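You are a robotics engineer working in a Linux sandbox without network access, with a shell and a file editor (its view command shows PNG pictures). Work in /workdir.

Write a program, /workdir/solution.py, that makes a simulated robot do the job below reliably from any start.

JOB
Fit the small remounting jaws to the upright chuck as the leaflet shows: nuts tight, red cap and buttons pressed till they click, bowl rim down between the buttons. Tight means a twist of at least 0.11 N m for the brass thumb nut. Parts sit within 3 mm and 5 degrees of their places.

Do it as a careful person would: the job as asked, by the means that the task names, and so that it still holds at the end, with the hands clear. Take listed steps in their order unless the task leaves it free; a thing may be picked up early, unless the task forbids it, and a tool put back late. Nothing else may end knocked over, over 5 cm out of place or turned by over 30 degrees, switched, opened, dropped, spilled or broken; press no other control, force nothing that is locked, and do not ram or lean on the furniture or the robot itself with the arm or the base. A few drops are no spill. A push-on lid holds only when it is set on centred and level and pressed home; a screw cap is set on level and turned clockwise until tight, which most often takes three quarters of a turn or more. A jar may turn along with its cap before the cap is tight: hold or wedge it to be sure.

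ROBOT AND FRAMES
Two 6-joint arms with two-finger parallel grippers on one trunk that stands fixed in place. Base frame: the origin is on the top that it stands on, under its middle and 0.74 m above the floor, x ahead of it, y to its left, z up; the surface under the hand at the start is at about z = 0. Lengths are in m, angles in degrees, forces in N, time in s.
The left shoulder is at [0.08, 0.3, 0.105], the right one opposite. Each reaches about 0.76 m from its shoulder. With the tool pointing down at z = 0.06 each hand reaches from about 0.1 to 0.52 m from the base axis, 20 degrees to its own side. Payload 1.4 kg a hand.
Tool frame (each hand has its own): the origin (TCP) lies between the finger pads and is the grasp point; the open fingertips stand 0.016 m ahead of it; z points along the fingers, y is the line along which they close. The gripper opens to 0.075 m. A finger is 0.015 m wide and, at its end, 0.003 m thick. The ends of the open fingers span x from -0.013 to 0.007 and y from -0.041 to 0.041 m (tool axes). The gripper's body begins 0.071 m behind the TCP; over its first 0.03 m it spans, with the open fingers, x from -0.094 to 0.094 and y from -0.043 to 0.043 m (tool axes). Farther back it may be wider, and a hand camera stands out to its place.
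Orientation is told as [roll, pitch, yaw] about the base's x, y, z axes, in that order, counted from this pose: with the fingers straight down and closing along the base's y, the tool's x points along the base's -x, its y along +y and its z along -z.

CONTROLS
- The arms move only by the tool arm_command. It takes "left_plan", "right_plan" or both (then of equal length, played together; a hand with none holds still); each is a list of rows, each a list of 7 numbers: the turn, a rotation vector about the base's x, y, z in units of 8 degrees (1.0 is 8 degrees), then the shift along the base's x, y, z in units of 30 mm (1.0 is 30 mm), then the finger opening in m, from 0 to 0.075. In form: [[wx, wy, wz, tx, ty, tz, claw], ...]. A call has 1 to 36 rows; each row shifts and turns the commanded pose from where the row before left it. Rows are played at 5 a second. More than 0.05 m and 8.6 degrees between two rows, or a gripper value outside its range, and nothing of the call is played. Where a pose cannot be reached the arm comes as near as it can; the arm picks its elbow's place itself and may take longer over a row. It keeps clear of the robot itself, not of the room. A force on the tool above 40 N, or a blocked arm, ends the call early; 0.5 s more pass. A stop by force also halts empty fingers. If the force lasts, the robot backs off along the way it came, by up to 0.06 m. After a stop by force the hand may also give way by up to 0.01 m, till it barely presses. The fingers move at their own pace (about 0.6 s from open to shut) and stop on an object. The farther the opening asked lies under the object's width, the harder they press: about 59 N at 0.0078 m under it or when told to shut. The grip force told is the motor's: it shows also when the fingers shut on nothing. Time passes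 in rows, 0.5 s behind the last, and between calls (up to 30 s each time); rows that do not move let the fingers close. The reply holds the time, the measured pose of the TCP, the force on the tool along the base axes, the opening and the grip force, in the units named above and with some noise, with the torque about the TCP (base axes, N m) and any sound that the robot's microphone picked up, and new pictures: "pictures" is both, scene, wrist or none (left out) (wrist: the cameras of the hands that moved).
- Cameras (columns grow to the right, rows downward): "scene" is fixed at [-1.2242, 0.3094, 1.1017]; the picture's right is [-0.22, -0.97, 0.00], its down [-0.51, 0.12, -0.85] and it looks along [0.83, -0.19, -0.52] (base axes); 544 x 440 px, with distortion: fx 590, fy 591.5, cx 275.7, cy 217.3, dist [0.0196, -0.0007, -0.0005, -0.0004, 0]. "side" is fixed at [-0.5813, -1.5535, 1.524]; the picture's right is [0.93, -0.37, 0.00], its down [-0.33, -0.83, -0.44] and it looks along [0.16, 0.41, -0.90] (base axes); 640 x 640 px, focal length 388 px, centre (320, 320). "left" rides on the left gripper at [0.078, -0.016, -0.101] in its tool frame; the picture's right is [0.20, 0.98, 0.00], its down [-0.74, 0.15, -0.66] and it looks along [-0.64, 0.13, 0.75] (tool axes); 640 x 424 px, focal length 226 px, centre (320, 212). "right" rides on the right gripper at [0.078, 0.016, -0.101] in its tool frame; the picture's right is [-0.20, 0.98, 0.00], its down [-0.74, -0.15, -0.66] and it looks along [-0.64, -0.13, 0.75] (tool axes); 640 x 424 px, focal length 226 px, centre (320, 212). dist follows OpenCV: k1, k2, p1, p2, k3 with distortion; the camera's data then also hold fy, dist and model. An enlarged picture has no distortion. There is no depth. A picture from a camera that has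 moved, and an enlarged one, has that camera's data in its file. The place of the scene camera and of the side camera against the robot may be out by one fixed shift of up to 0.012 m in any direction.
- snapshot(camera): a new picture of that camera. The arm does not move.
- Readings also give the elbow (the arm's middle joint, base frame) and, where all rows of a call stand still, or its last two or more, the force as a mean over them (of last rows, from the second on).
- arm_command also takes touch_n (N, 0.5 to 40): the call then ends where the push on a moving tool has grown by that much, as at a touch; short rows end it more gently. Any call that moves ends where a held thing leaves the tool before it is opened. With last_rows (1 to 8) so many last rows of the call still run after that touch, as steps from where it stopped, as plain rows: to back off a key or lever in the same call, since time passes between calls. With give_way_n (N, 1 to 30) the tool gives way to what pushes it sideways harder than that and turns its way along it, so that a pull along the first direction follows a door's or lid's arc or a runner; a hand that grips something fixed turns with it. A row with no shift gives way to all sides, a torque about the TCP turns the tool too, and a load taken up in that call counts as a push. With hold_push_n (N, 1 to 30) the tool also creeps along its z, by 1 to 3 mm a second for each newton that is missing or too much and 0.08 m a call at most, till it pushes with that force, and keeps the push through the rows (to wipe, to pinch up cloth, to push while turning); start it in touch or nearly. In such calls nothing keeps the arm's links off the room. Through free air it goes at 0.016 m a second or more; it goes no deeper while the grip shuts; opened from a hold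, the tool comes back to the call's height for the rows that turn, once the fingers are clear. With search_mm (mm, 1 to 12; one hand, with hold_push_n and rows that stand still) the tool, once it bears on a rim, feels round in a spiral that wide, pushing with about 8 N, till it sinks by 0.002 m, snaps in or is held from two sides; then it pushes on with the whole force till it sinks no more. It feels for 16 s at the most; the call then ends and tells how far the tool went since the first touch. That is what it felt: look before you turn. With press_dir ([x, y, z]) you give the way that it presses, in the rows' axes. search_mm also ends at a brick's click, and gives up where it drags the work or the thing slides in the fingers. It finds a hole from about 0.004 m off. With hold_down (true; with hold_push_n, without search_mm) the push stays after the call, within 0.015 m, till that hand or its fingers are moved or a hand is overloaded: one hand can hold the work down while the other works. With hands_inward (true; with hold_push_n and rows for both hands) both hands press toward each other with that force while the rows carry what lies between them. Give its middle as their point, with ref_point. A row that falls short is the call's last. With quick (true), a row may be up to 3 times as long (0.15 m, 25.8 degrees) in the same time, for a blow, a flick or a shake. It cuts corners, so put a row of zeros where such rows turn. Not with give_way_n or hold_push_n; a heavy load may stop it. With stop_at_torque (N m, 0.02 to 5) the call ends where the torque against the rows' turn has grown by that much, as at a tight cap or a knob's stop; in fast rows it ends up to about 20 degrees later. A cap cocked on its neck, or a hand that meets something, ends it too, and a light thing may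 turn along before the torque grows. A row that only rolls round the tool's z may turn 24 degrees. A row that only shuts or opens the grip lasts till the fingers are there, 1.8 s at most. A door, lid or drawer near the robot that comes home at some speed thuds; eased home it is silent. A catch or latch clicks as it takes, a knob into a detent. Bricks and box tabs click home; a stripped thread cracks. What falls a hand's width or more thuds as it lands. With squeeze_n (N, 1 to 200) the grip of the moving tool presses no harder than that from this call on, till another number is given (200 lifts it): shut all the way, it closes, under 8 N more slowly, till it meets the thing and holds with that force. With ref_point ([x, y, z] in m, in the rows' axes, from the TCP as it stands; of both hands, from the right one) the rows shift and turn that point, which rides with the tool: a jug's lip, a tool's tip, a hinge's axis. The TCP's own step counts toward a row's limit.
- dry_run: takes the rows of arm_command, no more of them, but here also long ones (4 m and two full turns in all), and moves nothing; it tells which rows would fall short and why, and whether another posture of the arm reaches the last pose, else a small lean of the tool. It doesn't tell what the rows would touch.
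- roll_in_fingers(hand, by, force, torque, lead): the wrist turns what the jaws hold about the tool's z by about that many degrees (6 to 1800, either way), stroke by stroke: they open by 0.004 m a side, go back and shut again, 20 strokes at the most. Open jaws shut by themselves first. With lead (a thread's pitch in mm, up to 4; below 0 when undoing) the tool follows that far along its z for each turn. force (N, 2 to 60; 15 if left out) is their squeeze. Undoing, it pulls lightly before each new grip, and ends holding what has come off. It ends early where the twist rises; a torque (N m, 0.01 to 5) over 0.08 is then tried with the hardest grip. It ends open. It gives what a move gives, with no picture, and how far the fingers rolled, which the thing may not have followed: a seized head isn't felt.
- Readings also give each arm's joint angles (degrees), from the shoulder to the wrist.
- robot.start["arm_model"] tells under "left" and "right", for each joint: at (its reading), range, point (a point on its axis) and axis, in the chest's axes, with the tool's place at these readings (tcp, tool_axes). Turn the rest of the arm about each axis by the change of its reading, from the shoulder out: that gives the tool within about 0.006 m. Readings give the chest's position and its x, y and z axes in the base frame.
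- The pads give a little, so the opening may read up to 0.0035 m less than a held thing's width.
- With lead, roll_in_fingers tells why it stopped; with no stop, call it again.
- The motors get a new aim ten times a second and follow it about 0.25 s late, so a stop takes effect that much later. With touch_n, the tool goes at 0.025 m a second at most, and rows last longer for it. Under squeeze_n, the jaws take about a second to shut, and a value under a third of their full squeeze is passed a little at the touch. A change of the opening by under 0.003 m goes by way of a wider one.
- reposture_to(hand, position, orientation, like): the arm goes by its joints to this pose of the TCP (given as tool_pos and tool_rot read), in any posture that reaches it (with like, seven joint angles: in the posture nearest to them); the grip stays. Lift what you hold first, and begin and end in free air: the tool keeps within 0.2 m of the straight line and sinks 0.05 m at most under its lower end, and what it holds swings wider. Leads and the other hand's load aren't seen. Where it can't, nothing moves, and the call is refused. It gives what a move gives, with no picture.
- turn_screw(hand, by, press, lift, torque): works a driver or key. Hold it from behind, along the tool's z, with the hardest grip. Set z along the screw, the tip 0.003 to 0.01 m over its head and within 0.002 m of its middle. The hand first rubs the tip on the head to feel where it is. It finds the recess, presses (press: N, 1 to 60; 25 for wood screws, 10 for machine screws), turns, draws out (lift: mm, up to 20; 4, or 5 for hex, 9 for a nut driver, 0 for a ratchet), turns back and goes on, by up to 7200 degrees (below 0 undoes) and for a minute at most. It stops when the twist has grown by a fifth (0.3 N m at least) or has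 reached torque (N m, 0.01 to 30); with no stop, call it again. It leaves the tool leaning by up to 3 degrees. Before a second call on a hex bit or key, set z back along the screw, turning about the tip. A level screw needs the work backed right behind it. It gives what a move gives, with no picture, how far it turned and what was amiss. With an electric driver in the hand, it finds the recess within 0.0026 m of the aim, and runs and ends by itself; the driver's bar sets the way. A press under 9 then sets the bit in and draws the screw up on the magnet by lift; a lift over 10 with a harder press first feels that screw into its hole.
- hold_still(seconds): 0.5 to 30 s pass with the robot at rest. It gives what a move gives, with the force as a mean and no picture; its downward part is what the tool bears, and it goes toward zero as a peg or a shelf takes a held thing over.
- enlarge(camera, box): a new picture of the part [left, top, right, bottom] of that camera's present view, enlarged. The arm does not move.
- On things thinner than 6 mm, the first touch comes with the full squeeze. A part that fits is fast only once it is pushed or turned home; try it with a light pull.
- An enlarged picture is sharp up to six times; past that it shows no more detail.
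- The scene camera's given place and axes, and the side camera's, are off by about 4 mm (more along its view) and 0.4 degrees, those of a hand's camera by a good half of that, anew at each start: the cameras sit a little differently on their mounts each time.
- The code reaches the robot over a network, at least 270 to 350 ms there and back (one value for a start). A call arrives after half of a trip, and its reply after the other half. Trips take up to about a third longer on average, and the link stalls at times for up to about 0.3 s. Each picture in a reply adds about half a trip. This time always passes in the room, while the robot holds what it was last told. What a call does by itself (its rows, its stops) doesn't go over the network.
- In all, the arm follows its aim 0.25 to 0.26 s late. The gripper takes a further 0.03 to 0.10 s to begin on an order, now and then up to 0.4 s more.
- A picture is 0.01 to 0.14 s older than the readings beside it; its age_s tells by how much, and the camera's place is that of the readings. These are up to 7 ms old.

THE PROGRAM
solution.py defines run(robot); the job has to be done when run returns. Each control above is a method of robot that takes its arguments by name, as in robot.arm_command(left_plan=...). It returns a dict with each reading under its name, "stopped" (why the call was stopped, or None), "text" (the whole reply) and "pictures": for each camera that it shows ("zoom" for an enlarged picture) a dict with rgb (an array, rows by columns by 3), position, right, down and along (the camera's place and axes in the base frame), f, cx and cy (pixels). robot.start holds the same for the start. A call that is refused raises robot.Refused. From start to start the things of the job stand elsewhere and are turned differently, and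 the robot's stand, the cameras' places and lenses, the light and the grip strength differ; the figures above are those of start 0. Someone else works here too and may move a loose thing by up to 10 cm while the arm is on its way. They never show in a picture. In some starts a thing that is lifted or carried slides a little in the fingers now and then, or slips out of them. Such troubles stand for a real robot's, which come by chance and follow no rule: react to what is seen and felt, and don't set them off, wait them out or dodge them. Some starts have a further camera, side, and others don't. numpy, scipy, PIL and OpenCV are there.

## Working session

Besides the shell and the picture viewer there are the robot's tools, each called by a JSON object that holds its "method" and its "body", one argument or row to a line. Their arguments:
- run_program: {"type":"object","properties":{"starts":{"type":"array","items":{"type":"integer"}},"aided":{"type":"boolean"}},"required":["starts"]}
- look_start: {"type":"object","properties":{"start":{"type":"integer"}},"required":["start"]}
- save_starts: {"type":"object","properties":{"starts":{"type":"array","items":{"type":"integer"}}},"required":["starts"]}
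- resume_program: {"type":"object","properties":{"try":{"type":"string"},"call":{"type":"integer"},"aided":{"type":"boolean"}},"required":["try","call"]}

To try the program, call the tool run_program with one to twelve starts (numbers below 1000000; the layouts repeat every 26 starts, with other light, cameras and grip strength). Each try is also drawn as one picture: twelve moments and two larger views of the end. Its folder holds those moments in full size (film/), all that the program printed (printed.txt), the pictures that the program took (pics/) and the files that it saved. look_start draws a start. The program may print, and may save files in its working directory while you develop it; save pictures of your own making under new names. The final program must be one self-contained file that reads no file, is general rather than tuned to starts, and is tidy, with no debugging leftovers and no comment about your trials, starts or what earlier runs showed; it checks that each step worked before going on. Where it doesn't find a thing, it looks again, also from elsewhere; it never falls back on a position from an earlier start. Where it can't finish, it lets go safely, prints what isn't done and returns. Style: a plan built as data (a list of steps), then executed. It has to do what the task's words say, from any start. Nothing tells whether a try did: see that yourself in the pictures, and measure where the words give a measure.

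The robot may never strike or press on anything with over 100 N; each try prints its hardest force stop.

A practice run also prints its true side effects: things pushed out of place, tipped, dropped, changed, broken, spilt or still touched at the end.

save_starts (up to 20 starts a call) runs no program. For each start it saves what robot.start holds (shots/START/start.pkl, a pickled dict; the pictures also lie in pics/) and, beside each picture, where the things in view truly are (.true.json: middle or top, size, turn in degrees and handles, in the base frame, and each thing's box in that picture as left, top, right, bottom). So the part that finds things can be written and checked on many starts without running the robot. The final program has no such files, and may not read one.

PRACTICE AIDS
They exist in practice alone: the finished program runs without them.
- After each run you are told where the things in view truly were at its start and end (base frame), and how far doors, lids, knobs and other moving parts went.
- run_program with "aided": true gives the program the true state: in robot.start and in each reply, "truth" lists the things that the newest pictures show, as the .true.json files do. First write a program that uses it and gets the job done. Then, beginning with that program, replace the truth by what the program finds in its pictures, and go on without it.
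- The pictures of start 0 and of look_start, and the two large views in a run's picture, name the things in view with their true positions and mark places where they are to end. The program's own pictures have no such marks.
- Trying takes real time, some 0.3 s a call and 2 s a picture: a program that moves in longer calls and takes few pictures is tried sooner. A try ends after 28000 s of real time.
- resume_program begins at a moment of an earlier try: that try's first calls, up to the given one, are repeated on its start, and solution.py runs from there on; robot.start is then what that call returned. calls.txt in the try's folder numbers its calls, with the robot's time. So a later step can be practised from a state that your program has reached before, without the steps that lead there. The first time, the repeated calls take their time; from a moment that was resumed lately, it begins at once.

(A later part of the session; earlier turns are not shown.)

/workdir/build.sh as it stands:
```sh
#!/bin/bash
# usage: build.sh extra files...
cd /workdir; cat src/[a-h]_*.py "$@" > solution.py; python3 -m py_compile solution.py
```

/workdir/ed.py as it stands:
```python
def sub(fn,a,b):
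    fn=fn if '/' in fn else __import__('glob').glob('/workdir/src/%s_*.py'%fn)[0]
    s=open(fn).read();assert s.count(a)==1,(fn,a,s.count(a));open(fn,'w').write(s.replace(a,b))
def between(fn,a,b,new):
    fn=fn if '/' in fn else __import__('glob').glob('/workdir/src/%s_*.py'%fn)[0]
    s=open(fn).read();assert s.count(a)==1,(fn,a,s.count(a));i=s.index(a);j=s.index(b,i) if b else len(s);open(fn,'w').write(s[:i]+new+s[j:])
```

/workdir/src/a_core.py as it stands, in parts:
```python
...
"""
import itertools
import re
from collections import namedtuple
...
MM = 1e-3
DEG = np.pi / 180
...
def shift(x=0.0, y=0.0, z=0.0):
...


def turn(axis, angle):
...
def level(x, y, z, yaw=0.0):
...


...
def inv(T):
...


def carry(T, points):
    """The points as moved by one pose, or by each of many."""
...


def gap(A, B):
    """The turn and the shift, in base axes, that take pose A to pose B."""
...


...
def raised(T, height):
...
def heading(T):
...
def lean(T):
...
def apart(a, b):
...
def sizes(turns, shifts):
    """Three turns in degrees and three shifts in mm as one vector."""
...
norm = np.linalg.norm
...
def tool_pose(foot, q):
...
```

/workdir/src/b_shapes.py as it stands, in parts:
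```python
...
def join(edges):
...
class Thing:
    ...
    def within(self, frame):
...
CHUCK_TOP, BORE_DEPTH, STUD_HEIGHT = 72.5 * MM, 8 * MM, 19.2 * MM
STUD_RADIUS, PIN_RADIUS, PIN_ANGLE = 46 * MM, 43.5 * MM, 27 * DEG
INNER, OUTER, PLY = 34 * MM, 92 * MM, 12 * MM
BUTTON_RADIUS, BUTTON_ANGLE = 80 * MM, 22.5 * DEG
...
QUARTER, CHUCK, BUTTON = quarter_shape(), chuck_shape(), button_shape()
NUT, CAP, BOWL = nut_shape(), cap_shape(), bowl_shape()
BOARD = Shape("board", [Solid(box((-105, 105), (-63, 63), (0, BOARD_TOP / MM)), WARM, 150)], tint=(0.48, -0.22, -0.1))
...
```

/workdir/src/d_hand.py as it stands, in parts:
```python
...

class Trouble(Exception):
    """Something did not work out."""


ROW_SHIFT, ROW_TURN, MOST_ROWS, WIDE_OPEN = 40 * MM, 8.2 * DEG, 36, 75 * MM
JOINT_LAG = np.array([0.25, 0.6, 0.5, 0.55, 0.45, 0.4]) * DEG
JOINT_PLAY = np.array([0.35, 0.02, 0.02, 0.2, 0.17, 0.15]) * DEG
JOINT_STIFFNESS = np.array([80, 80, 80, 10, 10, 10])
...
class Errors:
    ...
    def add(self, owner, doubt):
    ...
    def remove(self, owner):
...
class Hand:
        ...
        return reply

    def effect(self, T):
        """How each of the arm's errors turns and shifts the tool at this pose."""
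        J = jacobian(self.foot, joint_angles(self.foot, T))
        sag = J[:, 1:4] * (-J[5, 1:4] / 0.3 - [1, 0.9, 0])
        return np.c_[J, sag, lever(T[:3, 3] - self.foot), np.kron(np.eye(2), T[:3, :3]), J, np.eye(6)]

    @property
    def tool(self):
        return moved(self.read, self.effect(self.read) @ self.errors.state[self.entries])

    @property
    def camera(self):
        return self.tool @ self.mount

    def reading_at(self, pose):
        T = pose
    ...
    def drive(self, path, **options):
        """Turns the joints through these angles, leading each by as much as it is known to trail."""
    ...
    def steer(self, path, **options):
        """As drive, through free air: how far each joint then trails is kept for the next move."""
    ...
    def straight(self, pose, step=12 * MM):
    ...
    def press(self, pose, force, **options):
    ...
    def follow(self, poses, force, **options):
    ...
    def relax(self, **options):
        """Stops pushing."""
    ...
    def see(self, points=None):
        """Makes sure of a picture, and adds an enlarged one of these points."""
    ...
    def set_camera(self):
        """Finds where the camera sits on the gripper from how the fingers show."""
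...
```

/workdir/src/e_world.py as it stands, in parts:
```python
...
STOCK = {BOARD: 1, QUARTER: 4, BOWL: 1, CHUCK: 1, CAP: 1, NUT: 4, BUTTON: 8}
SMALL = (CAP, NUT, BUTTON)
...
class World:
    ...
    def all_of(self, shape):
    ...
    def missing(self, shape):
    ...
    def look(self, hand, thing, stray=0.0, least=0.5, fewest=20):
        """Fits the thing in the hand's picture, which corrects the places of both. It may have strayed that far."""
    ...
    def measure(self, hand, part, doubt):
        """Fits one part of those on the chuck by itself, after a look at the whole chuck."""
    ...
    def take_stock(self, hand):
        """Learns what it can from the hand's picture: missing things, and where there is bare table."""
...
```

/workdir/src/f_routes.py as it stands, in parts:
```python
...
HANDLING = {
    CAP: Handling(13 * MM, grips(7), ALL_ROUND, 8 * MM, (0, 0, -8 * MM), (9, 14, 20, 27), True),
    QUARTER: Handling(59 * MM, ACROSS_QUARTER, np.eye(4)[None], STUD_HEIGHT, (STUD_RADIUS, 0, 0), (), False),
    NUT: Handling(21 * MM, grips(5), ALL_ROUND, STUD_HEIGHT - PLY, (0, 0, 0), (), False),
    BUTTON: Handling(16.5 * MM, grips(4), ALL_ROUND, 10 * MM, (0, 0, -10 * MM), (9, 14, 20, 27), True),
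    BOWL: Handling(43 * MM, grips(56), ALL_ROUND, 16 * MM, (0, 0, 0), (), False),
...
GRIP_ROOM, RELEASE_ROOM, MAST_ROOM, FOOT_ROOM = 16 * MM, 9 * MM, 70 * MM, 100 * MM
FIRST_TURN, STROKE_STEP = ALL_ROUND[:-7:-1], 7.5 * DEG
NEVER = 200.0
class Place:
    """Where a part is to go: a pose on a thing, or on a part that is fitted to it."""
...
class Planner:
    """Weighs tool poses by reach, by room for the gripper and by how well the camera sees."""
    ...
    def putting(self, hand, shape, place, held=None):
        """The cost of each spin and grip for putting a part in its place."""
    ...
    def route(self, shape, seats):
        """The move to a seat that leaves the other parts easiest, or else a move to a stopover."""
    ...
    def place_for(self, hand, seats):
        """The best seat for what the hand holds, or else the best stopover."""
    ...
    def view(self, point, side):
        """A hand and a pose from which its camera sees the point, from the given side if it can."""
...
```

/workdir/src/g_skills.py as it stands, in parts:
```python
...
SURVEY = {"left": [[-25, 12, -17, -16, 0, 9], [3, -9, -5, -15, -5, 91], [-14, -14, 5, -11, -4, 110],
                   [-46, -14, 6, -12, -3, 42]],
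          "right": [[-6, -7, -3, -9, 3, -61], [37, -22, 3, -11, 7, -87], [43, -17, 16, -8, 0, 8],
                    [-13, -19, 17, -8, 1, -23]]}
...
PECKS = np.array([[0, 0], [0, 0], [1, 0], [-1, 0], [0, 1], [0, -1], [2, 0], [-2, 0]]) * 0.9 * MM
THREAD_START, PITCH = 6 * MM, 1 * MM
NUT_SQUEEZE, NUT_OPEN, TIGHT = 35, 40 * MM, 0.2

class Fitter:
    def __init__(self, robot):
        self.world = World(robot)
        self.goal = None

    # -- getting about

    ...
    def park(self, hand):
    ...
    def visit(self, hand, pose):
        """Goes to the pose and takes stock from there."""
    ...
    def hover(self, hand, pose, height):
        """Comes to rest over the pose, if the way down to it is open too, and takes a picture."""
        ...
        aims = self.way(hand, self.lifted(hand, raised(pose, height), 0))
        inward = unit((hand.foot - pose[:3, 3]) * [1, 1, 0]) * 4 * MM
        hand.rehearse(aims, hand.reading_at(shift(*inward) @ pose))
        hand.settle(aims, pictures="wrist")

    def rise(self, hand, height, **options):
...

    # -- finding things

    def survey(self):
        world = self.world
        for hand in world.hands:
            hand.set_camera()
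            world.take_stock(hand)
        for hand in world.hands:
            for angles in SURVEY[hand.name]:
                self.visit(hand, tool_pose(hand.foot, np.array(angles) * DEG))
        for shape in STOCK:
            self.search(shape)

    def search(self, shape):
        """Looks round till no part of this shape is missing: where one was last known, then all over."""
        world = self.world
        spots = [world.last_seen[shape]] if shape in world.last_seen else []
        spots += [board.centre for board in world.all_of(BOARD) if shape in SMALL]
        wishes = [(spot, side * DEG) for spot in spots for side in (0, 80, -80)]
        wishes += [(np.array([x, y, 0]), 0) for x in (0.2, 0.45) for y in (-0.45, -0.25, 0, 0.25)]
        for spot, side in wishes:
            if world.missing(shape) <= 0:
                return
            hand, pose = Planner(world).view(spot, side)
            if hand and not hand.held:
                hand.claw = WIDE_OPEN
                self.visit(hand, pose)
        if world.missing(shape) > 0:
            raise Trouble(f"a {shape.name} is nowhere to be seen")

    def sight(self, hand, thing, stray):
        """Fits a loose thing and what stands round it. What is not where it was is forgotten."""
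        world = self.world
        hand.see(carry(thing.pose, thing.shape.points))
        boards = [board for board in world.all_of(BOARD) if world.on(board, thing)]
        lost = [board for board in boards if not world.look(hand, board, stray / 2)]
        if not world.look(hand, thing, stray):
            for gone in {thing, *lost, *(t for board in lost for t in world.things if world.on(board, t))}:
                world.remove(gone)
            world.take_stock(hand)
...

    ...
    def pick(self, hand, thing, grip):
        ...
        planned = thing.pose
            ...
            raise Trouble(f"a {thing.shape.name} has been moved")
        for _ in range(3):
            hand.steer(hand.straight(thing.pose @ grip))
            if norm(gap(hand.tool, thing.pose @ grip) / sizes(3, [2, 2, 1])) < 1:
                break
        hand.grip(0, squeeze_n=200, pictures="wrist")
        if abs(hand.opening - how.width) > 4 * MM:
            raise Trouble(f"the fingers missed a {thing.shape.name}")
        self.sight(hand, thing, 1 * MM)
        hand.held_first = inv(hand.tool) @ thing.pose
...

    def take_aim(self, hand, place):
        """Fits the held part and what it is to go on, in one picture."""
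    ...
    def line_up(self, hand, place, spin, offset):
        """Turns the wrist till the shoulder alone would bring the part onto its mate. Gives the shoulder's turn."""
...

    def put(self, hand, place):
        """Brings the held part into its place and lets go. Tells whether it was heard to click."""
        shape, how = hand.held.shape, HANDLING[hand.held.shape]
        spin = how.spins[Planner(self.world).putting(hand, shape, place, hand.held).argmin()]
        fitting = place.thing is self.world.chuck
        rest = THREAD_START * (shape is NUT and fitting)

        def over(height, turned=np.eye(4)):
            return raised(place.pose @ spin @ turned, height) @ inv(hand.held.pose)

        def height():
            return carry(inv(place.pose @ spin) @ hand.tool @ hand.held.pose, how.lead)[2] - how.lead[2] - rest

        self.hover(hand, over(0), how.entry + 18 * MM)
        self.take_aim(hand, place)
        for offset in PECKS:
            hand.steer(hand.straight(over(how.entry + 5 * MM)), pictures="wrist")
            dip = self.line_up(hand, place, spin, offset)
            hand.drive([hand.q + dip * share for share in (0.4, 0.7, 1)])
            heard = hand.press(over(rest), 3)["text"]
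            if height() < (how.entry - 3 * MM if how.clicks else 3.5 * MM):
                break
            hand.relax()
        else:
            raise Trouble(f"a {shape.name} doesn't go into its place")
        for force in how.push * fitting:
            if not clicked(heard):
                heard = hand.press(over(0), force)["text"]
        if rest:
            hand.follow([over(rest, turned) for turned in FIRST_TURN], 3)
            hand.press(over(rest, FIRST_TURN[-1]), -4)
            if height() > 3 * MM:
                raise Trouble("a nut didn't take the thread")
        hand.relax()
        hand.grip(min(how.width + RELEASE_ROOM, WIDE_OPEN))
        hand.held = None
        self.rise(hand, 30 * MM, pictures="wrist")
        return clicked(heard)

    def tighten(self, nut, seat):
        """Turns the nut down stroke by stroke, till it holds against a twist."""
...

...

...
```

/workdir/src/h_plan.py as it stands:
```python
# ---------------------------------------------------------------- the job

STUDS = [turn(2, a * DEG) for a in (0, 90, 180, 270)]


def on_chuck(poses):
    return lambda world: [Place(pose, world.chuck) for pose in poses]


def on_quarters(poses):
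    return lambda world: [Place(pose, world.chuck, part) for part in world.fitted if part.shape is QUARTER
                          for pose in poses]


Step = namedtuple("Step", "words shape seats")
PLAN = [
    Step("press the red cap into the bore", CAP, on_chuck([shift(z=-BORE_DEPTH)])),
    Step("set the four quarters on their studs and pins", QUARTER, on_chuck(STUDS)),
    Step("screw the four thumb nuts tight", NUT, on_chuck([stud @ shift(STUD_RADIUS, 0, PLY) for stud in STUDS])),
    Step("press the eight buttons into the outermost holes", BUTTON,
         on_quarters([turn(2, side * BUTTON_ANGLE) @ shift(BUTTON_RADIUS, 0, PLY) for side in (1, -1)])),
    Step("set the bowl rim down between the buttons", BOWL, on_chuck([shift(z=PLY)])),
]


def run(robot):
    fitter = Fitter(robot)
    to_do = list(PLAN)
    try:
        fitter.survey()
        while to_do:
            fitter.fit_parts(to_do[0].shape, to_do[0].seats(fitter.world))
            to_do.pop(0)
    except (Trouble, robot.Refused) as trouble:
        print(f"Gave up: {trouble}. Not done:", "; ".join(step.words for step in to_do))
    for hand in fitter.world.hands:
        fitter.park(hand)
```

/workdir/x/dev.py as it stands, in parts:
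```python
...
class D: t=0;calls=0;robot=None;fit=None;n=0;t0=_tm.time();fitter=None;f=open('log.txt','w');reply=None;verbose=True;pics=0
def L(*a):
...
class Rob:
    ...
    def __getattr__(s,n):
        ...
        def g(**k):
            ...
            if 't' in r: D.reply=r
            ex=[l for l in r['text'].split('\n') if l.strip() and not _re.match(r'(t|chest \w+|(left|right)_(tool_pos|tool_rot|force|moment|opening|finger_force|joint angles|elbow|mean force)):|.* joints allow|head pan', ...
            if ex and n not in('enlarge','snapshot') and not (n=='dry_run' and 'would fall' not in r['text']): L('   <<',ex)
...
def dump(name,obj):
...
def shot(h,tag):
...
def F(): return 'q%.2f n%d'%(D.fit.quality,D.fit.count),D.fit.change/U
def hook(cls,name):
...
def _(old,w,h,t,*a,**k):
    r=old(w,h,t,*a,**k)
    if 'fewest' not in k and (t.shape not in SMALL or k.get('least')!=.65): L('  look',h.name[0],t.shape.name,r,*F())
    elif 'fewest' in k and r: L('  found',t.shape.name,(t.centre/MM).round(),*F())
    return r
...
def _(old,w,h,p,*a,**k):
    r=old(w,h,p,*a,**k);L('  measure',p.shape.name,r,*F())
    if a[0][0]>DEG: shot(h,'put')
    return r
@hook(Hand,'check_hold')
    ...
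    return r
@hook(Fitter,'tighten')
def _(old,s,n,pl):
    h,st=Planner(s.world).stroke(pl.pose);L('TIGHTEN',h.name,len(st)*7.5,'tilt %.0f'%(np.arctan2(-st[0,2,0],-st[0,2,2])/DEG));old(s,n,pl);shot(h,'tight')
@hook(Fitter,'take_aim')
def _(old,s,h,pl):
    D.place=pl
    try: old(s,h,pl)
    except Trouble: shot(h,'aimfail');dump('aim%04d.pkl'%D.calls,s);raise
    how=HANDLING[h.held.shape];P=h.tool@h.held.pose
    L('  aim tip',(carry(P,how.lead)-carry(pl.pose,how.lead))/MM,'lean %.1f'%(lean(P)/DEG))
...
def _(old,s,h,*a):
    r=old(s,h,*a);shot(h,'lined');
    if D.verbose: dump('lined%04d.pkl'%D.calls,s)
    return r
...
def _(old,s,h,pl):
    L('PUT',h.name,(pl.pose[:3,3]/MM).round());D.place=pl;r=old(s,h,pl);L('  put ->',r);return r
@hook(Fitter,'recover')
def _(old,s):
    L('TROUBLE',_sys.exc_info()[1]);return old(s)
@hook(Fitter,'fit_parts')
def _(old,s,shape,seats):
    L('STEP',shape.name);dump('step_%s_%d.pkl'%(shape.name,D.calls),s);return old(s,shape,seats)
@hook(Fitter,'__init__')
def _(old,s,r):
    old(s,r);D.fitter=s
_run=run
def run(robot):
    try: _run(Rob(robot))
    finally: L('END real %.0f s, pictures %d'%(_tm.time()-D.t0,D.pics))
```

```bash
cd /workdir; cat > /tmp/p.py <<'E'
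import sys; sys.path.insert(0,'/workdir')
from ed import *
sub('g','NUT_SQUEEZE, NUT_OPEN, TIGHT = 35, 40 * MM, 0.2','NUT_SQUEEZE, NUT_OPEN, TIGHT = 42, 40 * MM, 0.17\nPATIENCE = 10')
sub('g','''    # -- finding things
''','''    def approach(self, hand, pose):
        """Brings the open fingers from near by to the pose."""
        for tries_left in range(4, -1, -1):
            miss = norm(gap(hand.tool, pose) / sizes(3, [2.5, 2.5, 1.2]))
            if miss < 1 or not tries_left and miss < 2.5:
                return
            hand.steer(hand.straight(pose))
        raise Trouble(f"the {hand.name} hand doesn't get to its place")

    # -- finding things
''')
between('g','    def survey(self):','    def sight(','''    def survey(self):
        for hand in self.world.hands:
            hand.set_camera()
            self.world.take_stock(hand)
        for hand, pose in self.lookouts():
            self.visit(hand, pose)
        for shape in STOCK:
            self.search(shape)

    def lookouts(self):
        return [(hand, tool_pose(hand.foot, np.array(angles) * DEG))
                for hand in self.world.hands for angles in SURVEY[hand.name]]

    def search(self, shape):
        """Looks round till no part of this shape is missing: where one was last known, then all over."""
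        world = self.world
        if shape in SMALL:
            self.search(BOARD)
        spots = [world.last_seen[shape]] if shape in world.last_seen else []
        spots += [board.centre for board in world.all_of(BOARD) if shape in SMALL]
        near = (Planner(world).view(spot, side * DEG) for spot in spots for side in (0, 80, -80))
        far = (Planner(world).view(np.array([x, y, 0]), 0) for x in (0.15, 0.3, 0.45) for y in (-0.45, -0.25, 0, 0.25))
        views = itertools.chain(near, self.lookouts(), far)
        while world.missing(shape) > 0:
            hand, pose = next(views, (None, NEVER))
            if pose is NEVER:
                raise GiveUp(f"a {shape.name} is nowhere to be seen")
            if hand and not hand.held:
                hand.claw = WIDE_OPEN
                self.visit(hand, pose)

''')
sub('g','''    def sight(self, hand, thing, stray):''','''    def sight(self, hand, thing, stray, fewest=20):''')
sub('g','''        if not world.look(hand, thing, stray):
            for gone''','''        if not world.look(hand, thing, stray, fewest=fewest):
            for gone''')
sub('g','''        for _ in range(3):
            hand.steer(hand.straight(thing.pose @ grip))
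            if norm(gap(hand.tool, thing.pose @ grip) / sizes(3, [2, 2, 1])) < 1:
                break
        hand.grip(0, squeeze_n=200, pictures="wrist")
''','''        self.approach(hand, thing.pose @ grip)
        hand.grip(0, squeeze_n=200, pictures="wrist")
''')
sub('g','self.sight(hand, thing, 1 * MM)','self.sight(hand, thing, 1 * MM, fewest=10)')
between('g','    def put(self, hand, place):','    def tighten(','''    def put(self, hand, place):
        """Brings the held part into its place, makes sure that it is in, and lets go."""
        shape, how = hand.held.shape, HANDLING[hand.held.shape]
        spin = how.spins[Planner(self.world).putting(hand, shape, place, hand.held).argmin()]
        fitting = place.thing is self.world.chuck
        rest = THREAD_START * (shape is NUT and fitting)

        def over(height, turned=np.eye(4)):
            return raised(place.pose @ spin @ turned, height) @ inv(hand.held.pose)

        def height():
            return carry(inv(place.pose @ spin) @ hand.tool @ hand.held.pose, how.lead)[2] - how.lead[2] - rest

        def pull(pose):
            hand.press(pose, -5)
            if height() > 3 * MM:
                raise Trouble(f"a {shape.name} doesn't hold in its place")

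        self.hover(hand, over(0), how.entry + 18 * MM)
        self.take_aim(hand, place)
        hand.clicked = False
        for offset in PECKS:
            hand.steer(hand.straight(over(how.entry + 5 * MM)), pictures="wrist")
            dip = self.line_up(hand, place, spin, offset)
            hand.drive([hand.q + dip * share for share in (0.4, 0.7, 1)])
            hand.press(over(rest), 3)
            if 3.5 * MM < height() < how.entry - 2 * MM:
                hand.press(over(rest), 7)
            if height() < 3.5 * MM:
                break
            hand.relax()
        else:
            raise Trouble(f"a {shape.name} doesn't go into its place")
        if how.clicks and fitting:
            for force in how.push:
                if not hand.clicked:
                    hand.press(over(0), force)
            if not hand.clicked:
                pull(over(0))
        if rest:
            hand.follow([over(rest, turned) for turned in FIRST_TURN], 3)
            pull(over(rest, FIRST_TURN[-1]))
        hand.relax()
        hand.held = None
        hand.grip(min(how.width + RELEASE_ROOM, WIDE_OPEN))
        self.rise(hand, 30 * MM, pictures="wrist")

    def confirm(self, hand, part):
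        """Tells whether the part shows where it was fitted."""
        world, seat = self.world, part.pose
        hand.see(carry(world.chuck.pose @ seat, part.shape.points))
        world.look(hand, world.chuck, least=0.4)
        if not world.measure(hand, part, sizes(3, 1)):
            return False
        return norm(part.centre - carry(seat, part.shape.middle)) < 3 * MM and lean(part.pose) < 7 * DEG

''')
between('g','    def tighten(',None,'''    def tighten(self, nut):
        """Turns the nut down stroke by stroke, till the fingers slip on it at a good twist twice running."""
        world = self.world
        seat = Place(level(*nut.pose[:2, 3], PLY), world.chuck)
        hand, stroke = Planner(world).stroke(seat.pose)
        sweep = np.unique(np.r_[np.arange(0, len(stroke), 3), len(stroke) - 1])
        advance = PITCH * (len(stroke) - 1) * STROKE_STEP / (2 * np.pi)
        hand.claw, firm = NUT_OPEN, 0
        self.hover(hand, seat.pose @ stroke[0], 25 * MM)
        hand.see(carry(seat.pose, NUT.points))
        if not world.look(hand, world.chuck, least=0.4):
            raise Trouble("the chuck doesn't show as it should")
        for _ in range(int(1.5 * THREAD_START / advance) + 3):
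            self.approach(hand, raised(seat.pose @ stroke[0], nut.pose[2, 3] - PLY))
            hand.grip(0, squeeze_n=NUT_SQUEEZE)
            if abs(hand.opening - HANDLING[NUT].width) > 3 * MM:
                raise Trouble("the fingers missed a nut")
            nut.pose = shift(*nut.pose[:2, 3], max(nut.pose[2, 3] - advance, PLY))
            poses = raised(seat.pose @ stroke[sweep[:4] if firm else sweep], nut.pose[2, 3] - PLY)
            reply = hand.follow(poses[1:], 1, quick=True)
            firm = firm + 1 if reply[hand.name + "_moment"][2] > TIGHT else 0
            hand.grip(NUT_OPEN)
            if firm == 2:
                break
            hand.follow(poses[-2::-1], 0, quick=True)
        else:
            raise Trouble("a nut doesn't get tight")
        self.rise(hand, 30 * MM, pictures="wrist")
        nut.pose = seat.within
        for quarter in world.on_chuck(QUARTER):
            if apart(quarter.centre, nut.centre) < 25 * MM:
                quarter.pose = turn(2, heading(quarter.pose))
        if not self.confirm(hand, nut):
            raise Trouble("a nut isn't down on its quarter")

    # -- the steps of the job

    def persist(self, attempt, *arguments):
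        """Repeats the attempt till it runs without trouble."""
        for tries_left in range(PATIENCE, -1, -1):
            try:
                return attempt(*arguments)
            except (Trouble, self.refusal) as trouble:
                if not tries_left:
                    raise GiveUp(trouble)
                print("Trying again:", trouble)
                self.recover()

    def recover(self):
        """Marks the posture that failed, and brings what is known of the fingers up to date."""
        self.world.failures += [self.goal] * bool(self.goal)
        self.goal = None
        for hand in self.world.hands:
            with contextlib.suppress(Trouble):
                hand.relax()
            if hand.held and hand.opening < HANDLING[hand.held.shape].width - 5 * MM:
                self.world.last_seen[hand.held.shape] = hand.tool[:3, 3] * [1, 1, 0]
                hand.held = None
            if not hand.held and hand.claw == 0:
                with contextlib.suppress(Trouble):
                    hand.grip(min(hand.opening + GRIP_ROOM, WIDE_OPEN))

    def move_one(self, shape, seats):
        """Takes a part to one of the seats, or to a stopover. Gives the seat that was filled."""
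        world = self.world
        hand = next((hand for hand in world.hands if hand.held), None)
        if hand:
            place = Planner(world).place_for(hand, seats)
        else:
            self.search(shape)
            hand, thing, grip, place = Planner(world).route(shape, seats)
            self.pick(hand, thing, grip)
        self.put(hand, place)
        if place not in seats:
            world.add(Thing(shape, place.pose), sizes([0.2, 0.2, 1], [1.5, 1.5, 0.3]))
            return None
        part = Thing(shape, raised(inv(world.chuck.pose) @ place.pose, THREAD_START * (shape is NUT)))
        world.fitted.append(part)
        if not self.confirm(hand, part) and shape not in SMALL:
            world.fitted.remove(part)
            world.add(part.within(world.chuck.pose), sizes(2, 3))
            raise Trouble(f"a {shape.name} doesn't sit in its place")
        return place

    def fit_parts(self, shape, seats):
        seats = seats(self.world)
        for _ in range(3 * len(seats) + 3):
            filled = self.persist(self.move_one, shape, seats)
            seats = [seat for seat in seats if seat is not filled]
            if not seats:
                return
        raise GiveUp(f"a {shape.name} can't be brought to its place")

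    def tighten_nuts(self):
        for nut in self.world.on_chuck(NUT):
            self.persist(self.tighten, nut)

    def stand_clear(self):
        """Puts down what a hand still holds, and takes both hands away."""
        for hand in self.world.hands:
            if hand.held:
                self.put(hand, Planner(self.world).place_for(hand, []))
            self.park(hand)
''')
sub('g','''        self.goal = None

    # -- getting''','''        self.refusal = robot.Refused
        self.goal = None

    # -- getting''')
sub('d','''class Trouble(Exception):
    """Something did not work out."""
''','''class Trouble(Exception):
    """Something did not work out, and is worth another try."""


class GiveUp(Exception):
    """The job can't be finished."""
''')
sub('a','import itertools\n','import contextlib\nimport itertools\n')
sub('e','''    @property
    def chuck(self):''','''    def on_chuck(self, shape):
        return [part for part in self.fitted if part.shape is shape]

    @property
    def chuck(self):''')
open('/workdir/src/h_plan.py','w').write('''

# ---------------------------------------------------------------- the job

def on_chuck(poses):
    return lambda world: [Place(pose, world.chuck) for pose in poses]


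def on_quarters(poses):
    return lambda world: [Place(pose, world.chuck, quarter) for quarter in world.on_chuck(QUARTER) for pose in poses]


JAWS = [turn(2, a * DEG) for a in (0, 90, 180, 270)]
STUDS = [jaw @ shift(STUD_RADIUS, 0, PLY) for jaw in JAWS]
OUTERMOST_HOLES = [turn(2, side * BUTTON_ANGLE) @ shift(BUTTON_RADIUS, 0, PLY) for side in (1, -1)]

Step = namedtuple("Step", "words action arguments")
PLAN = [
    Step("find the chuck and all the parts", Fitter.find_all, ()),
    Step("press the red cap into the bore", Fitter.fit_parts, (CAP, on_chuck([shift(z=-BORE_DEPTH)]))),
    Step("set the four quarters on their studs and pins", Fitter.fit_parts, (QUARTER, on_chuck(JAWS))),
    Step("start the four thumb nuts on the studs", Fitter.fit_parts, (NUT, on_chuck(STUDS))),
    Step("screw the nuts tight", Fitter.tighten_nuts, ()),
    Step("press the eight buttons into the outermost holes", Fitter.fit_parts, (BUTTON, on_quarters(OUTERMOST_HOLES))),
    Step("set the bowl rim down between the buttons", Fitter.fit_parts, (BOWL, on_chuck([shift(z=PLY)]))),
]


def run(robot):
    fitter = Fitter(robot)
    for index, step in enumerate(PLAN):
        try:
            step.action(fitter, *step.arguments)
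        except GiveUp as reason:
            print(f"Gave up: {reason}. Not done:", "; ".join(left.words for left in PLAN[index:]))
            break
    else:
        print("All steps are done.")
    try:
        fitter.persist(fitter.stand_clear)
    except GiveUp as reason:
        print(f"The hands aren't clear: {reason}")
''')
sub('g','''    def move_one(self''','''    def find_all(self):
        self.persist(self.survey)

    def move_one(self''')
x='/workdir/x/dev.py'
sub(x,"|.* joints allow|head pan'","|.* joints allow|head pan|stops so far'")
between(x,"@hook(Fitter,'tighten')","@hook(Fitter,'take_aim')",'''@hook(Fitter,'tighten')
def _(old,s,n):
    h,st=Planner(s.world).stroke(s.world.chuck.pose@level(*n.pose[:2,3],PLY));L('TIGHTEN',h.name,len(st)*7.5,'tilt %.0f'%(np.arctan2(-st[0,2,0],-st[0,2,2])/DEG));old(s,n)
@hook(Fitter,'confirm')
def _(old,s,h,p):
    r=old(s,h,p);L('  confirm',p.shape.name,r,(p.pose[:3,3]/MM).round(1),'lean %.1f'%(lean(p.pose)/DEG));shot(h,'put' if r else 'putfail')
    if not r: dump('confirm%04d.pkl'%D.calls,s)
    return r
''')
sub(x,"    if a[0][0]>DEG: shot(h,'put')\n","")
sub(x,"r=old(s,h,pl);L('  put ->',r);return r","r=old(s,h,pl);L('  put ->',h.clicked);return r")
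sub(x,"""    L('STEP',shape.name);dump('step_%s_%d.pkl'%(shape.name,D.calls),s);return old(s,shape,seats)
""","""    L('STEP',shape.name);dump('step_%s_%d.pkl'%(shape.name,D.calls),s);return old(s,shape,seats)
@hook(Fitter,'tighten_nuts')
def _(old,s):
    L('STEP tighten');dump('step_tighten_%d.pkl'%D.calls,s);return old(s)
PLAN=[Step(p.words,getattr(Fitter,p.action.__name__),p.arguments) for p in PLAN]
""")
sub(x,"    L('TROUBLE',_sys.exc_info()[1]);return old(s)","    L('TROUBLE',_sys.exc_info()[1]);dump('trouble%04d.pkl'%D.calls,s);return old(s)")
sub(x,"D.verbose: dump","0: dump")
sub(x,"    try: _run(Rob(robot))\n","    try: _run(Rob(robot))\n    except Exception:\n        import traceback;L(traceback.format_exc());print('CRASH',_sys.exc_info()[1])\n")
sub(x,"    if 'fewest' not in k and (t.shape not in SMALL or k.get('least')!=.65): L('  look',h.name[0],t.shape.name,r,*F())\n    elif 'fewest' in k and r: L(","    if len(a)<3 and (t.shape not in SMALL or k.get('least')!=.65): L('  look',h.name[0],t.shape.name,r,*F())\n    elif len(a)==3 and r: L(")
E
python3 /tmp/p.py; ./build.sh x/dev.py; python3 t2.py 0 3 4 6 7 10 2>&1 | cut -c1-420
```

```text
0 [ 0.35 -0.15]  cap:R5(0,0)  qua:R5(0,0) R-5(2,1) R12(0,0) R5(1,0)  nut:R5(0,0)[r5/240] R12(0,0)[r5/232] R20(0,1)[r5/232] R27(1,2)[r5/232]  but:R12(0,0) R12(0,0) R20(0,0) R20(0,0) R20(1,0) L20(0,0) L12(0,1) L20(0,0)  bow:L41(5,5) 4s
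3 [ 0.29 -0.11]  cap:R5(0,0)  qua:R5(0,0) R5(0,0) R12(5,0) R5(5,0)  nut:R5(0,0)[r5/232] R12(0,0)[r5/240] R20(1,1)[r5/232] L20(1,1)[r5/232]  but:R12(0,0) R20(0,0) R20(0,0) L20(0,0) L20(0,0) L12(0,0) L12(0,0) L12(0,0)  bow:L27(1,1) 4s
4 [ 0.36 -0.15]  cap:R5(0,0)  qua:R12(0,0) R5(0,1) R12(3,0) R12(1,0)  nut:R5(0,0)[r5/240] R5(0,0)[r5/232] R12(0,0)[r5/240] R20(0,1)[r5/232]  but:R5(0,0) R5(0,0) R5(0,0) R5(0,0) R12(0,0) R12(0,0) L20(0,0) L20(0,0)  bow:L41(5,5) 4s
6 [ 0.34 -0.06]  cap:R5(0,0)  qua:L12(0,0) R12(1,0) R5(1,0) R5(0,0)  nut:R12(0,0)[r5/232] R20(0,1)[r5/232] L12(0,0)[r5/232] L20(1,1)[r5/240]  but:R5(0,0) R12(0,0) R5(0,0) L12(0,0) R20(0,0) L12(0,0) L12(0,0) L12(0,0)  bow:L27(1,1) 4s
7 [ 0.34 -0.06]  cap:L12(0,0)  qua:L12(0,0) R12(0,0) R5(0,0) R5(1,0)  nut:R20(0,1)[r5/240] L12(0,0)[l5/232] L12(0,0)[r5/232] L20(1,1)[r12/187]  but:L12(0,0) R20(0,0) L27(1,1) L5(0,0) L20(0,0) L12(0,0) L20(0,0) L5(0,0)  bow:L27(1,1) 4s
10 [ 0.33 -0.07]  cap:R5(0,0)  qua:R12(1,0) R5(0,0) L12(0,0) R5(0,0)  nut:R20(0,1)[r5/240] L12(0,0)[r5/232] L12(0,0)[r5/232] L20(1,2)[r5/232]  but:R12(0,0) L5(0,0) R20(0,0) L5(0,0) L20(0,0) L12(0,0) L20(0,0) L12(0,0)  bow:L20(0,1) 4s
```

{"method": "run_program", "body": {
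  "starts": [0,3,4,6,7,10]
}}

```text
start 0: the program ran to its end; ended at 2262 s after 1221 calls; force stops 0; side effects: none; picture: runs/024_start0/film.png
truly, at the start (base frame, m): small plywood quarter middle [0.195, -0.218, 0.006], turned 64.0 degrees; small plywood quarter middle [0.458, -0.229, 0.006], turned -166.0 degrees; small plywood quarter middle [0.37, -0.392, 0.006], turned -125.0 degrees; small plywood quarter middle [0.467, -0.008, 0.006], turned -83.0 degrees; rough ash bowl middle [0.49, 0.256, 0.032], turned -92.0 degrees; red dust cap middle [0.314, 0.051, 0.023], turned -84.0 degrees; brass thumb nut middle [0.254, 0.213, 0.025], turned -84.0 degrees; black jaw button middle [0.296, 0.218, 0.021], turned -84.0 degrees; black jaw button middle [0.338, 0.222, 0.021], turned -84.0 degrees; brass thumb nut middle [0.259, 0.171, 0.025], turned -84.0 degrees; black jaw button middle [0.3, 0.176, 0.021], turned -84.0 degrees; black jaw button middle [0.342, 0.18, 0.021], turned -84.0 degrees; brass thumb nut middle [0.263, 0.13, 0.025], turned -84.0 degrees; black jaw button middle [0.305, 0.134, 0.021], turned -84.0 degrees; black jaw button middle [0.347, 0.139, 0.021], turned -84.0 degrees; brass thumb nut middle [0.268, 0.088, 0.025], turned -84.0 degrees
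truly, at the end (base frame, m): small plywood quarter middle [0.29, -0.16, 0.078], turned 90.0 degrees; small plywood quarter middle [0.348, -0.218, 0.078], turned 180.0 degrees; small plywood quarter middle [0.348, -0.102, 0.078], turned 0.0 degrees; small plywood quarter middle [0.406, -0.16, 0.078], turned -89.0 degrees; rough ash bowl middle [0.348, -0.16, 0.116], turned -136.0 degrees; black jaw button middle [0.274, -0.19, 0.087], turned -131.0 degrees; black jaw button middle [0.378, -0.086, 0.087], turned -104.0 degrees; black jaw button middle [0.275, -0.129, 0.087], turned -120.0 degrees; black jaw button middle [0.317, -0.234, 0.087], turned -88.0 degrees; black jaw button middle [0.421, -0.129, 0.087], turned -89.0 degrees
Trying again: the right hand doesn't get to its place
Trying again: a nut doesn't get tight
Trying again: the right hand doesn't get to its place
Trying again: the right hand doesn't get to its place
Trying again: a nut doesn't get tight
Trying again: the right hand doesn't get to its place
Trying again: the right hand doesn't get to its place
Trying again: a nut doesn't get tight
Trying again: the right hand doesn't get to its place
Trying again: the right hand doesn't get to its place
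Trying again: the right hand doesn't get to its place
Trying again: a nut isn't down on its quarter
All steps are done.

start 3: the program ran to its end; ended at 2233 s after 1219 calls; force stops 1, the hardest at 40 N; side effects: none; picture: runs/024_start3/film.png
truly, at the start (base frame, m): small plywood quarter middle [0.213, -0.364, 0.006], turned 2.0 degrees; small plywood quarter middle [0.17, -0.036, 0.006], turned 151.0 degrees; small plywood quarter middle [0.394, -0.261, 0.006], turned -69.0 degrees; small plywood quarter middle [0.439, 0.074, 0.006], turned -90.0 degrees; rough ash bowl middle [0.551, 0.264, 0.032], turned -109.0 degrees; red dust cap middle [0.317, 0.084, 0.023], turned -81.0 degrees; brass thumb nut middle [0.233, 0.244, 0.025], turned -127.0 degrees; black jaw button middle [0.291, 0.25, 0.021], turned -81.0 degrees; black jaw button middle [0.333, 0.256, 0.021], turned -81.0 degrees; brass thumb nut middle [0.256, 0.202, 0.025], turned -81.0 degrees; black jaw button middle [0.298, 0.208, 0.021], turned -81.0 degrees; black jaw button middle [0.339, 0.215, 0.021], turned -81.0 degrees; brass thumb nut middle [0.262, 0.161, 0.025], turned -81.0 degrees; black jaw button middle [0.304, 0.167, 0.021], turned -81.0 degrees; black jaw button middle [0.345, 0.173, 0.021], turned -81.0 degrees; brass thumb nut middle [0.269, 0.119, 0.025], turned -81.0 degrees
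truly, at the end (base frame, m): small plywood quarter middle [0.298, -0.052, 0.078], turned 1.0 degrees; small plywood quarter middle [0.24, -0.11, 0.078], turned 90.0 degrees; small plywood quarter middle [0.356, -0.11, 0.078], turned -90.0 degrees; small plywood quarter middle [0.298, -0.168, 0.078], turned -180.0 degrees; rough ash bowl middle [0.298, -0.11, 0.116], turned -170.0 degrees; black jaw button middle [0.267, -0.037, 0.087], turned -119.0 degrees; black jaw button middle [0.372, -0.079, 0.087], turned -119.0 degrees; black jaw button middle [0.224, -0.079, 0.087], turned -134.0 degrees; black jaw button middle [0.224, -0.141, 0.087], turned -135.0 degrees; black jaw button middle [0.329, -0.184, 0.087], turned -120.0 degrees; black jaw button middle [0.268, -0.184, 0.087], turned -107.0 degrees; black jaw button middle [0.328, -0.036, 0.087], turned -104.0 degrees
Trying again: a quarter is not where it was
Trying again: the right hand doesn't get to its place
Trying again: the right hand doesn't get to its place
Trying again: the right hand doesn't get to its place
Trying again: the right hand doesn't get to its place
Trying again: a nut isn't down on its quarter
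Trying again: a nut isn't down on its quarter
Trying again: the right hand doesn't get to its place
Trying again: a nut isn't down on its quarter
Trying again: the right hand doesn't get to its place
Trying again: a nut isn't down on its quarter
Trying again: a nut isn't down on its quarter
Trying again: the right hand doesn't get to its place
Trying again: a nut isn't down on its quarter
Trying again: the right hand doesn't get to its place
Trying again: the right hand doesn't get to its place
Trying again: the right hand doesn't get to its place
Trying again: the right hand doesn't get to its place
Trying again: the right hand can't get there
Trying again: the right hand stopped: stopped in row 4 (right hand): the force on the tool passed its limit at 40 N (the readings are from after the stop); the commanded pose is now the measured one
All steps are done.

start 4: the program ran to its end; ended at 1710 s after 927 calls; force stops 0; side effects: none; picture: runs/024_start4/film.png
truly, at the start (base frame, m): small plywood quarter middle [0.195, -0.144, 0.006], turned -130.0 degrees; small plywood quarter middle [0.221, -0.362, 0.006], turned 139.0 degrees; small plywood quarter middle [0.455, -0.424, 0.006], turned 105.0 degrees; small plywood quarter middle [0.458, -0.112, 0.006], turned -127.0 degrees; rough ash bowl middle [0.474, 0.219, 0.032], turned 87.0 degrees; red dust cap middle [0.216, 0.009, 0.023], turned -112.0 degrees; brass thumb nut middle [0.24, 0.191, 0.025], turned -163.0 degrees; black jaw button middle [0.278, 0.164, 0.021], turned -112.0 degrees; black jaw button middle [0.317, 0.149, 0.021], turned -112.0 degrees; brass thumb nut middle [0.224, 0.141, 0.025], turned -112.0 degrees; black jaw button middle [0.263, 0.125, 0.021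], turned -112.0 degrees; black jaw button middle [0.302, 0.11, 0.021], turned -112.0 degrees; brass thumb nut middle [0.208, 0.102, 0.025], turned -112.0 degrees; black jaw button middle [0.247, 0.087, 0.021], turned -112.0 degrees; black jaw button middle [0.286, 0.071, 0.021], turned -112.0 degrees; brass thumb nut middle [0.192, 0.063, 0.025], turned -112.0 degrees
truly, at the end (base frame, m): small plywood quarter middle [0.348, -0.102, 0.078], turned 1.0 degrees; small plywood quarter middle [0.29, -0.16, 0.078], turned 90.0 degrees; small plywood quarter middle [0.406, -0.16, 0.078], turned -90.0 degrees; small plywood quarter middle [0.348, -0.218, 0.078], turned -180.0 degrees; rough ash bowl middle [0.348, -0.16, 0.116], turned 44.0 degrees; red dust cap middle [0.348, -0.16, 0.069], turned -140.0 degrees; brass thumb nut middle [0.394, -0.16, 0.091], turned 162.0 degrees; black jaw button middle [0.378, -0.086, 0.087], turned -132.0 degrees; black jaw button middle [0.422, -0.19, 0.087], turned -163.0 degrees; brass thumb nut middle [0.348, -0.114, 0.091], turned -173.0 degrees; black jaw button middle [0.422, -0.129, 0.087], turned -164.0 degrees; black jaw button middle [0.317, -0.087, 0.087], turned -133.0 degrees; brass thumb nut middle [0.302, -0.16, 0.091], turned -153.0 degrees; black jaw button middle [0.274, -0.129, 0.087], turned -133.0 degrees; black jaw button middle [0.318, -0.234, 0.087], turned -148.0 degrees; brass thumb nut middle [0.348, -0.206, 0.091], turned -171.0 degrees
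Trying again: a quarter is not where it was
Trying again: a nut doesn't get tight
Trying again: a nut doesn't get tight
Trying again: a nut doesn't get tight
All steps are done.

start 6: the program ran to its end; ended at 2418 s after 1305 calls; force stops 0; side effects: none; picture: runs/024_start6/film.png
truly, at the start (base frame, m): small plywood quarter middle [0.23, -0.296, 0.006], turned -36.0 degrees; small plywood quarter middle [0.392, -0.282, 0.006], turned -96.0 degrees; small plywood quarter middle [0.492, -0.273, 0.006], turned -86.0 degrees; small plywood quarter middle [0.471, 0.088, 0.006], turned -103.0 degrees; rough ash bowl middle [0.538, 0.305, 0.032], turned -83.0 degrees; red dust cap middle [0.185, 0.112, 0.023], turned -128.0 degrees; black jaw button middle [0.321, 0.22, 0.021], turned -128.0 degrees; button board middle [0.237, 0.179, 0.009], turned -128.0 degrees; padauk wedge middle [0.363, -0.515, 0.012], turned -90.0 degrees; maple wedge middle [0.293, -0.515, 0.012], turned -90.0 degrees; walnut floor disc middle [0.503, -0.55, 0.012], turned -90.0 degrees; maple wedge middle [0.363, -0.6, 0.012], turned -90.0 degrees; leaflet middle [0.643, -0.06, 0.133], turned -90.0 degrees; walnut wedge middle [0.293, -0.6, 0.012], turned -90.0 degrees
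truly, at the end (base frame, m): small plywood quarter middle [0.29, -0.06, 0.078], turned 90.0 degrees; small plywood quarter middle [0.406, -0.06, 0.078], turned -89.0 degrees; small plywood quarter middle [0.348, -0.118, 0.078], turned -180.0 degrees; small plywood quarter middle [0.348, -0.002, 0.078], turned 1.0 degrees; rough ash bowl middle [0.538, 0.305, 0.032], turned -83.0 degrees; red dust cap middle [0.348, -0.06, 0.069], turned -157.0 degrees; brass thumb nut middle [0.302, -0.06, 0.091], turned -126.0 degrees; black jaw button middle [0.294, 0.241, 0.021], turned -131.0 degrees; black jaw button middle [0.326, 0.213, 0.021], turned -130.0 degrees; brass thumb nut middle [0.348, -0.014, 0.091], turned -112.0 degrees; black jaw button middle [0.267, 0.209, 0.021], turned -131.0 degrees; brass thumb nut middle [0.394, -0.06, 0.091], turned -148.0 degrees; black jaw button middle [0.274, -0.03, 0.087], turned -156.0 degrees; brass thumb nut middle [0.348, -0.106, 0.091], turned -153.0 degrees; black jaw button middle [0.317, -0.134, 0.087], turned -166.0 degrees
Trying again: a nut isn't down on its quarter
Trying again: the right hand doesn't get to its place
Trying again: a nut isn't down on its quarter
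Trying again: the right hand doesn't get to its place
Trying again: a nut doesn't get tight
Trying again: the right hand doesn't get to its place
Trying again: a nut doesn't get tight
Trying again: the left hand doesn't get to its place
Trying again: the left hand doesn't get to its place
Trying again: the left hand doesn't get to its place
Trying again: the left hand doesn't get to its place
Trying again: the left hand doesn't get to its place
Trying again: the left hand doesn't get to its place
Trying again: the left hand doesn't get to its place
Trying again: the left hand doesn't get to its place
Trying again: the left hand doesn't get to its place
Trying again: the left hand doesn't get to its place
Trying again: the left hand doesn't get to its place
Trying again: the left hand doesn't get to its place
Trying again: the left hand doesn't get to its place
Trying again: the left hand doesn't get to its place
Trying again: the left hand doesn't get to its place
Trying again: the left hand doesn't get to its place
Trying again: the left hand doesn't get to its place
Gave up: the left hand doesn't get to its place. Not done: press the eight buttons into the outermost holes; set the bowl rim down between the buttons

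start 7: the program ran to its end; ended at 2941 s after 1624 calls; force stops 1, the hardest at 40 N; side effects: none; picture: runs/024_start7/film.png
truly, at the start (base frame, m): small plywood quarter middle [0.321, -0.284, 0.006], turned 151.0 degrees; small plywood quarter middle [0.189, -0.043, 0.006], turned -132.0 degrees; small plywood quarter middle [0.48, -0.294, 0.006], turned -89.0 degrees; small plywood quarter middle [0.454, 0.05, 0.006], turned -37.0 degrees; rough ash bowl middle [0.611, 0.301, 0.032], turned -104.0 degrees; red dust cap middle [0.278, 0.146, 0.023], turned -96.0 degrees; black jaw button middle [0.295, 0.313, 0.021], turned -96.0 degrees; black jaw button middle [0.337, 0.309, 0.021], turned -96.0 degrees; black jaw button middle [0.333, 0.267, 0.021], turned -96.0 degrees; black jaw button middle [0.329, 0.225, 0.021], turned -96.0 degrees; black jaw button middle [0.324, 0.184, 0.021], turned -96.0 degrees; button board middle [0.287, 0.23, 0.009], turned -96.0 degrees; padauk wedge middle [0.363, -0.515, 0.012], turned -90.0 degrees; maple wedge middle [0.293, -0.515, 0.012], turned -90.0 degrees; walnut floor disc middle [0.503, -0.55, 0.012], turned -90.0 degrees; maple wedge middle [0.363, -0.6, 0.012], turned -90.0 degrees
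truly, at the end (base frame, m): small plywood quarter middle [0.348, -0.118, 0.078], turned -180.0 degrees; small plywood quarter middle [0.406, -0.06, 0.078], turned -89.0 degrees; small plywood quarter middle [0.29, -0.06, 0.078], turned 90.0 degrees; small plywood quarter middle [0.348, -0.002, 0.078], turned 1.0 degrees; rough ash bowl middle [0.348, -0.059, 0.116], turned -148.0 degrees; red dust cap middle [0.348, -0.06, 0.069], turned -125.0 degrees; black jaw button middle [0.275, -0.091, 0.087], turned -103.0 degrees; black jaw button middle [0.421, -0.029, 0.087], turned -73.0 degrees; black jaw button middle [0.378, 0.014, 0.087], turned -159.0 degrees; black jaw button middle [0.318, -0.134, 0.087], turned -114.0 degrees
Trying again: the right hand doesn't get to its place
Trying again: the right hand doesn't get to its place
Trying again: the right hand doesn't get to its place
Trying again: the right hand doesn't get to its place
Trying again: the right hand doesn't get to its place
Trying again: the right hand doesn't get to its place
Trying again: the right hand doesn't get to its place
Trying again: the right hand doesn't get to its place
Trying again: the right hand doesn't get to its place
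Trying again: the right hand doesn't get to its place
Trying again: the right hand doesn't get to its place
Trying again: the right hand doesn't get to its place
Trying again: the right hand doesn't get to its place
Trying again: the right hand doesn't get to its place
Trying again: the left hand doesn't get to its place
Trying again: the left hand doesn't get to its place
Trying again: the left hand doesn't get to its place
Trying again: the left hand doesn't get to its place
Trying again: the left hand doesn't get to its place
Trying again: the left hand doesn't get to its place
Trying again: the left hand doesn't get to its place
Trying again: the left hand doesn't get to its place
All steps are done.

start 10: the program ran to its end; ended at 2048 s after 1108 calls; force stops 0; side effects: none; picture: runs/024_start10/film.png
truly, at the start (base frame, m): small plywood quarter middle [0.185, -0.143, 0.006], turned 18.0 degrees; small plywood quarter middle [0.268, -0.337, 0.006], turned -171.0 degrees; small plywood quarter middle [0.453, -0.202, 0.006], turned -78.0 degrees; small plywood quarter middle [0.464, 0.134, 0.006], turned -67.0 degrees; rough ash bowl middle [0.547, 0.349, 0.032], turned -75.0 degrees; red dust cap middle [0.232, 0.14, 0.023], turned -124.0 degrees; brass thumb nut middle [0.291, 0.303, 0.025], turned -124.0 degrees; black jaw button middle [0.326, 0.279, 0.021], turned -124.0 degrees; black jaw button middle [0.361, 0.256, 0.021], turned -124.0 degrees; black jaw button middle [0.337, 0.221, 0.021], turned -124.0 degrees; button board middle [0.279, 0.21, 0.009], turned -124.0 degrees; padauk wedge middle [0.363, -0.515, 0.012], turned -90.0 degrees; maple wedge middle [0.293, -0.515, 0.012], turned -90.0 degrees; walnut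 floor disc middle [0.503, -0.55, 0.012], turned -90.0 degrees; maple wedge middle [0.363, -0.6, 0.012], turned -90.0 degrees; leaflet middle [0.643, -0.06, 0.133], turned -90.0 degrees
truly, at the end (base frame, m): small plywood quarter middle [0.29, -0.06, 0.078], turned 90.0 degrees; small plywood quarter middle [0.348, -0.118, 0.078], turned 180.0 degrees; small plywood quarter middle [0.406, -0.06, 0.078], turned -90.0 degrees; small plywood quarter middle [0.348, -0.002, 0.078], turned 1.0 degrees; rough ash bowl middle [0.348, -0.06, 0.116], turned -122.0 degrees; red dust cap middle [0.348, -0.06, 0.069], turned -155.0 degrees; black jaw button middle [0.317, -0.134, 0.087], turned -177.0 degrees; black jaw button middle [0.422, -0.029, 0.087], turned -146.0 degrees; black jaw button middle [0.274, -0.091, 0.087], turned -177.0 degrees; black jaw button middle [0.378, 0.014, 0.087], turned -147.0 degrees; black jaw button middle [0.378, -0.134, 0.087], turned -178.0 degrees
Trying again: a nut doesn't get tight
Trying again: the right hand doesn't get to its place
Trying again: the right hand doesn't get to its place
Trying again: the right hand doesn't get to its place
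Trying again: the right hand doesn't get to its place
Trying again: the right hand doesn't get to its place
Trying again: the right hand doesn't get to its place
Trying again: the right hand doesn't get to its place
Trying again: the right hand doesn't get to its place
All steps are done.
```

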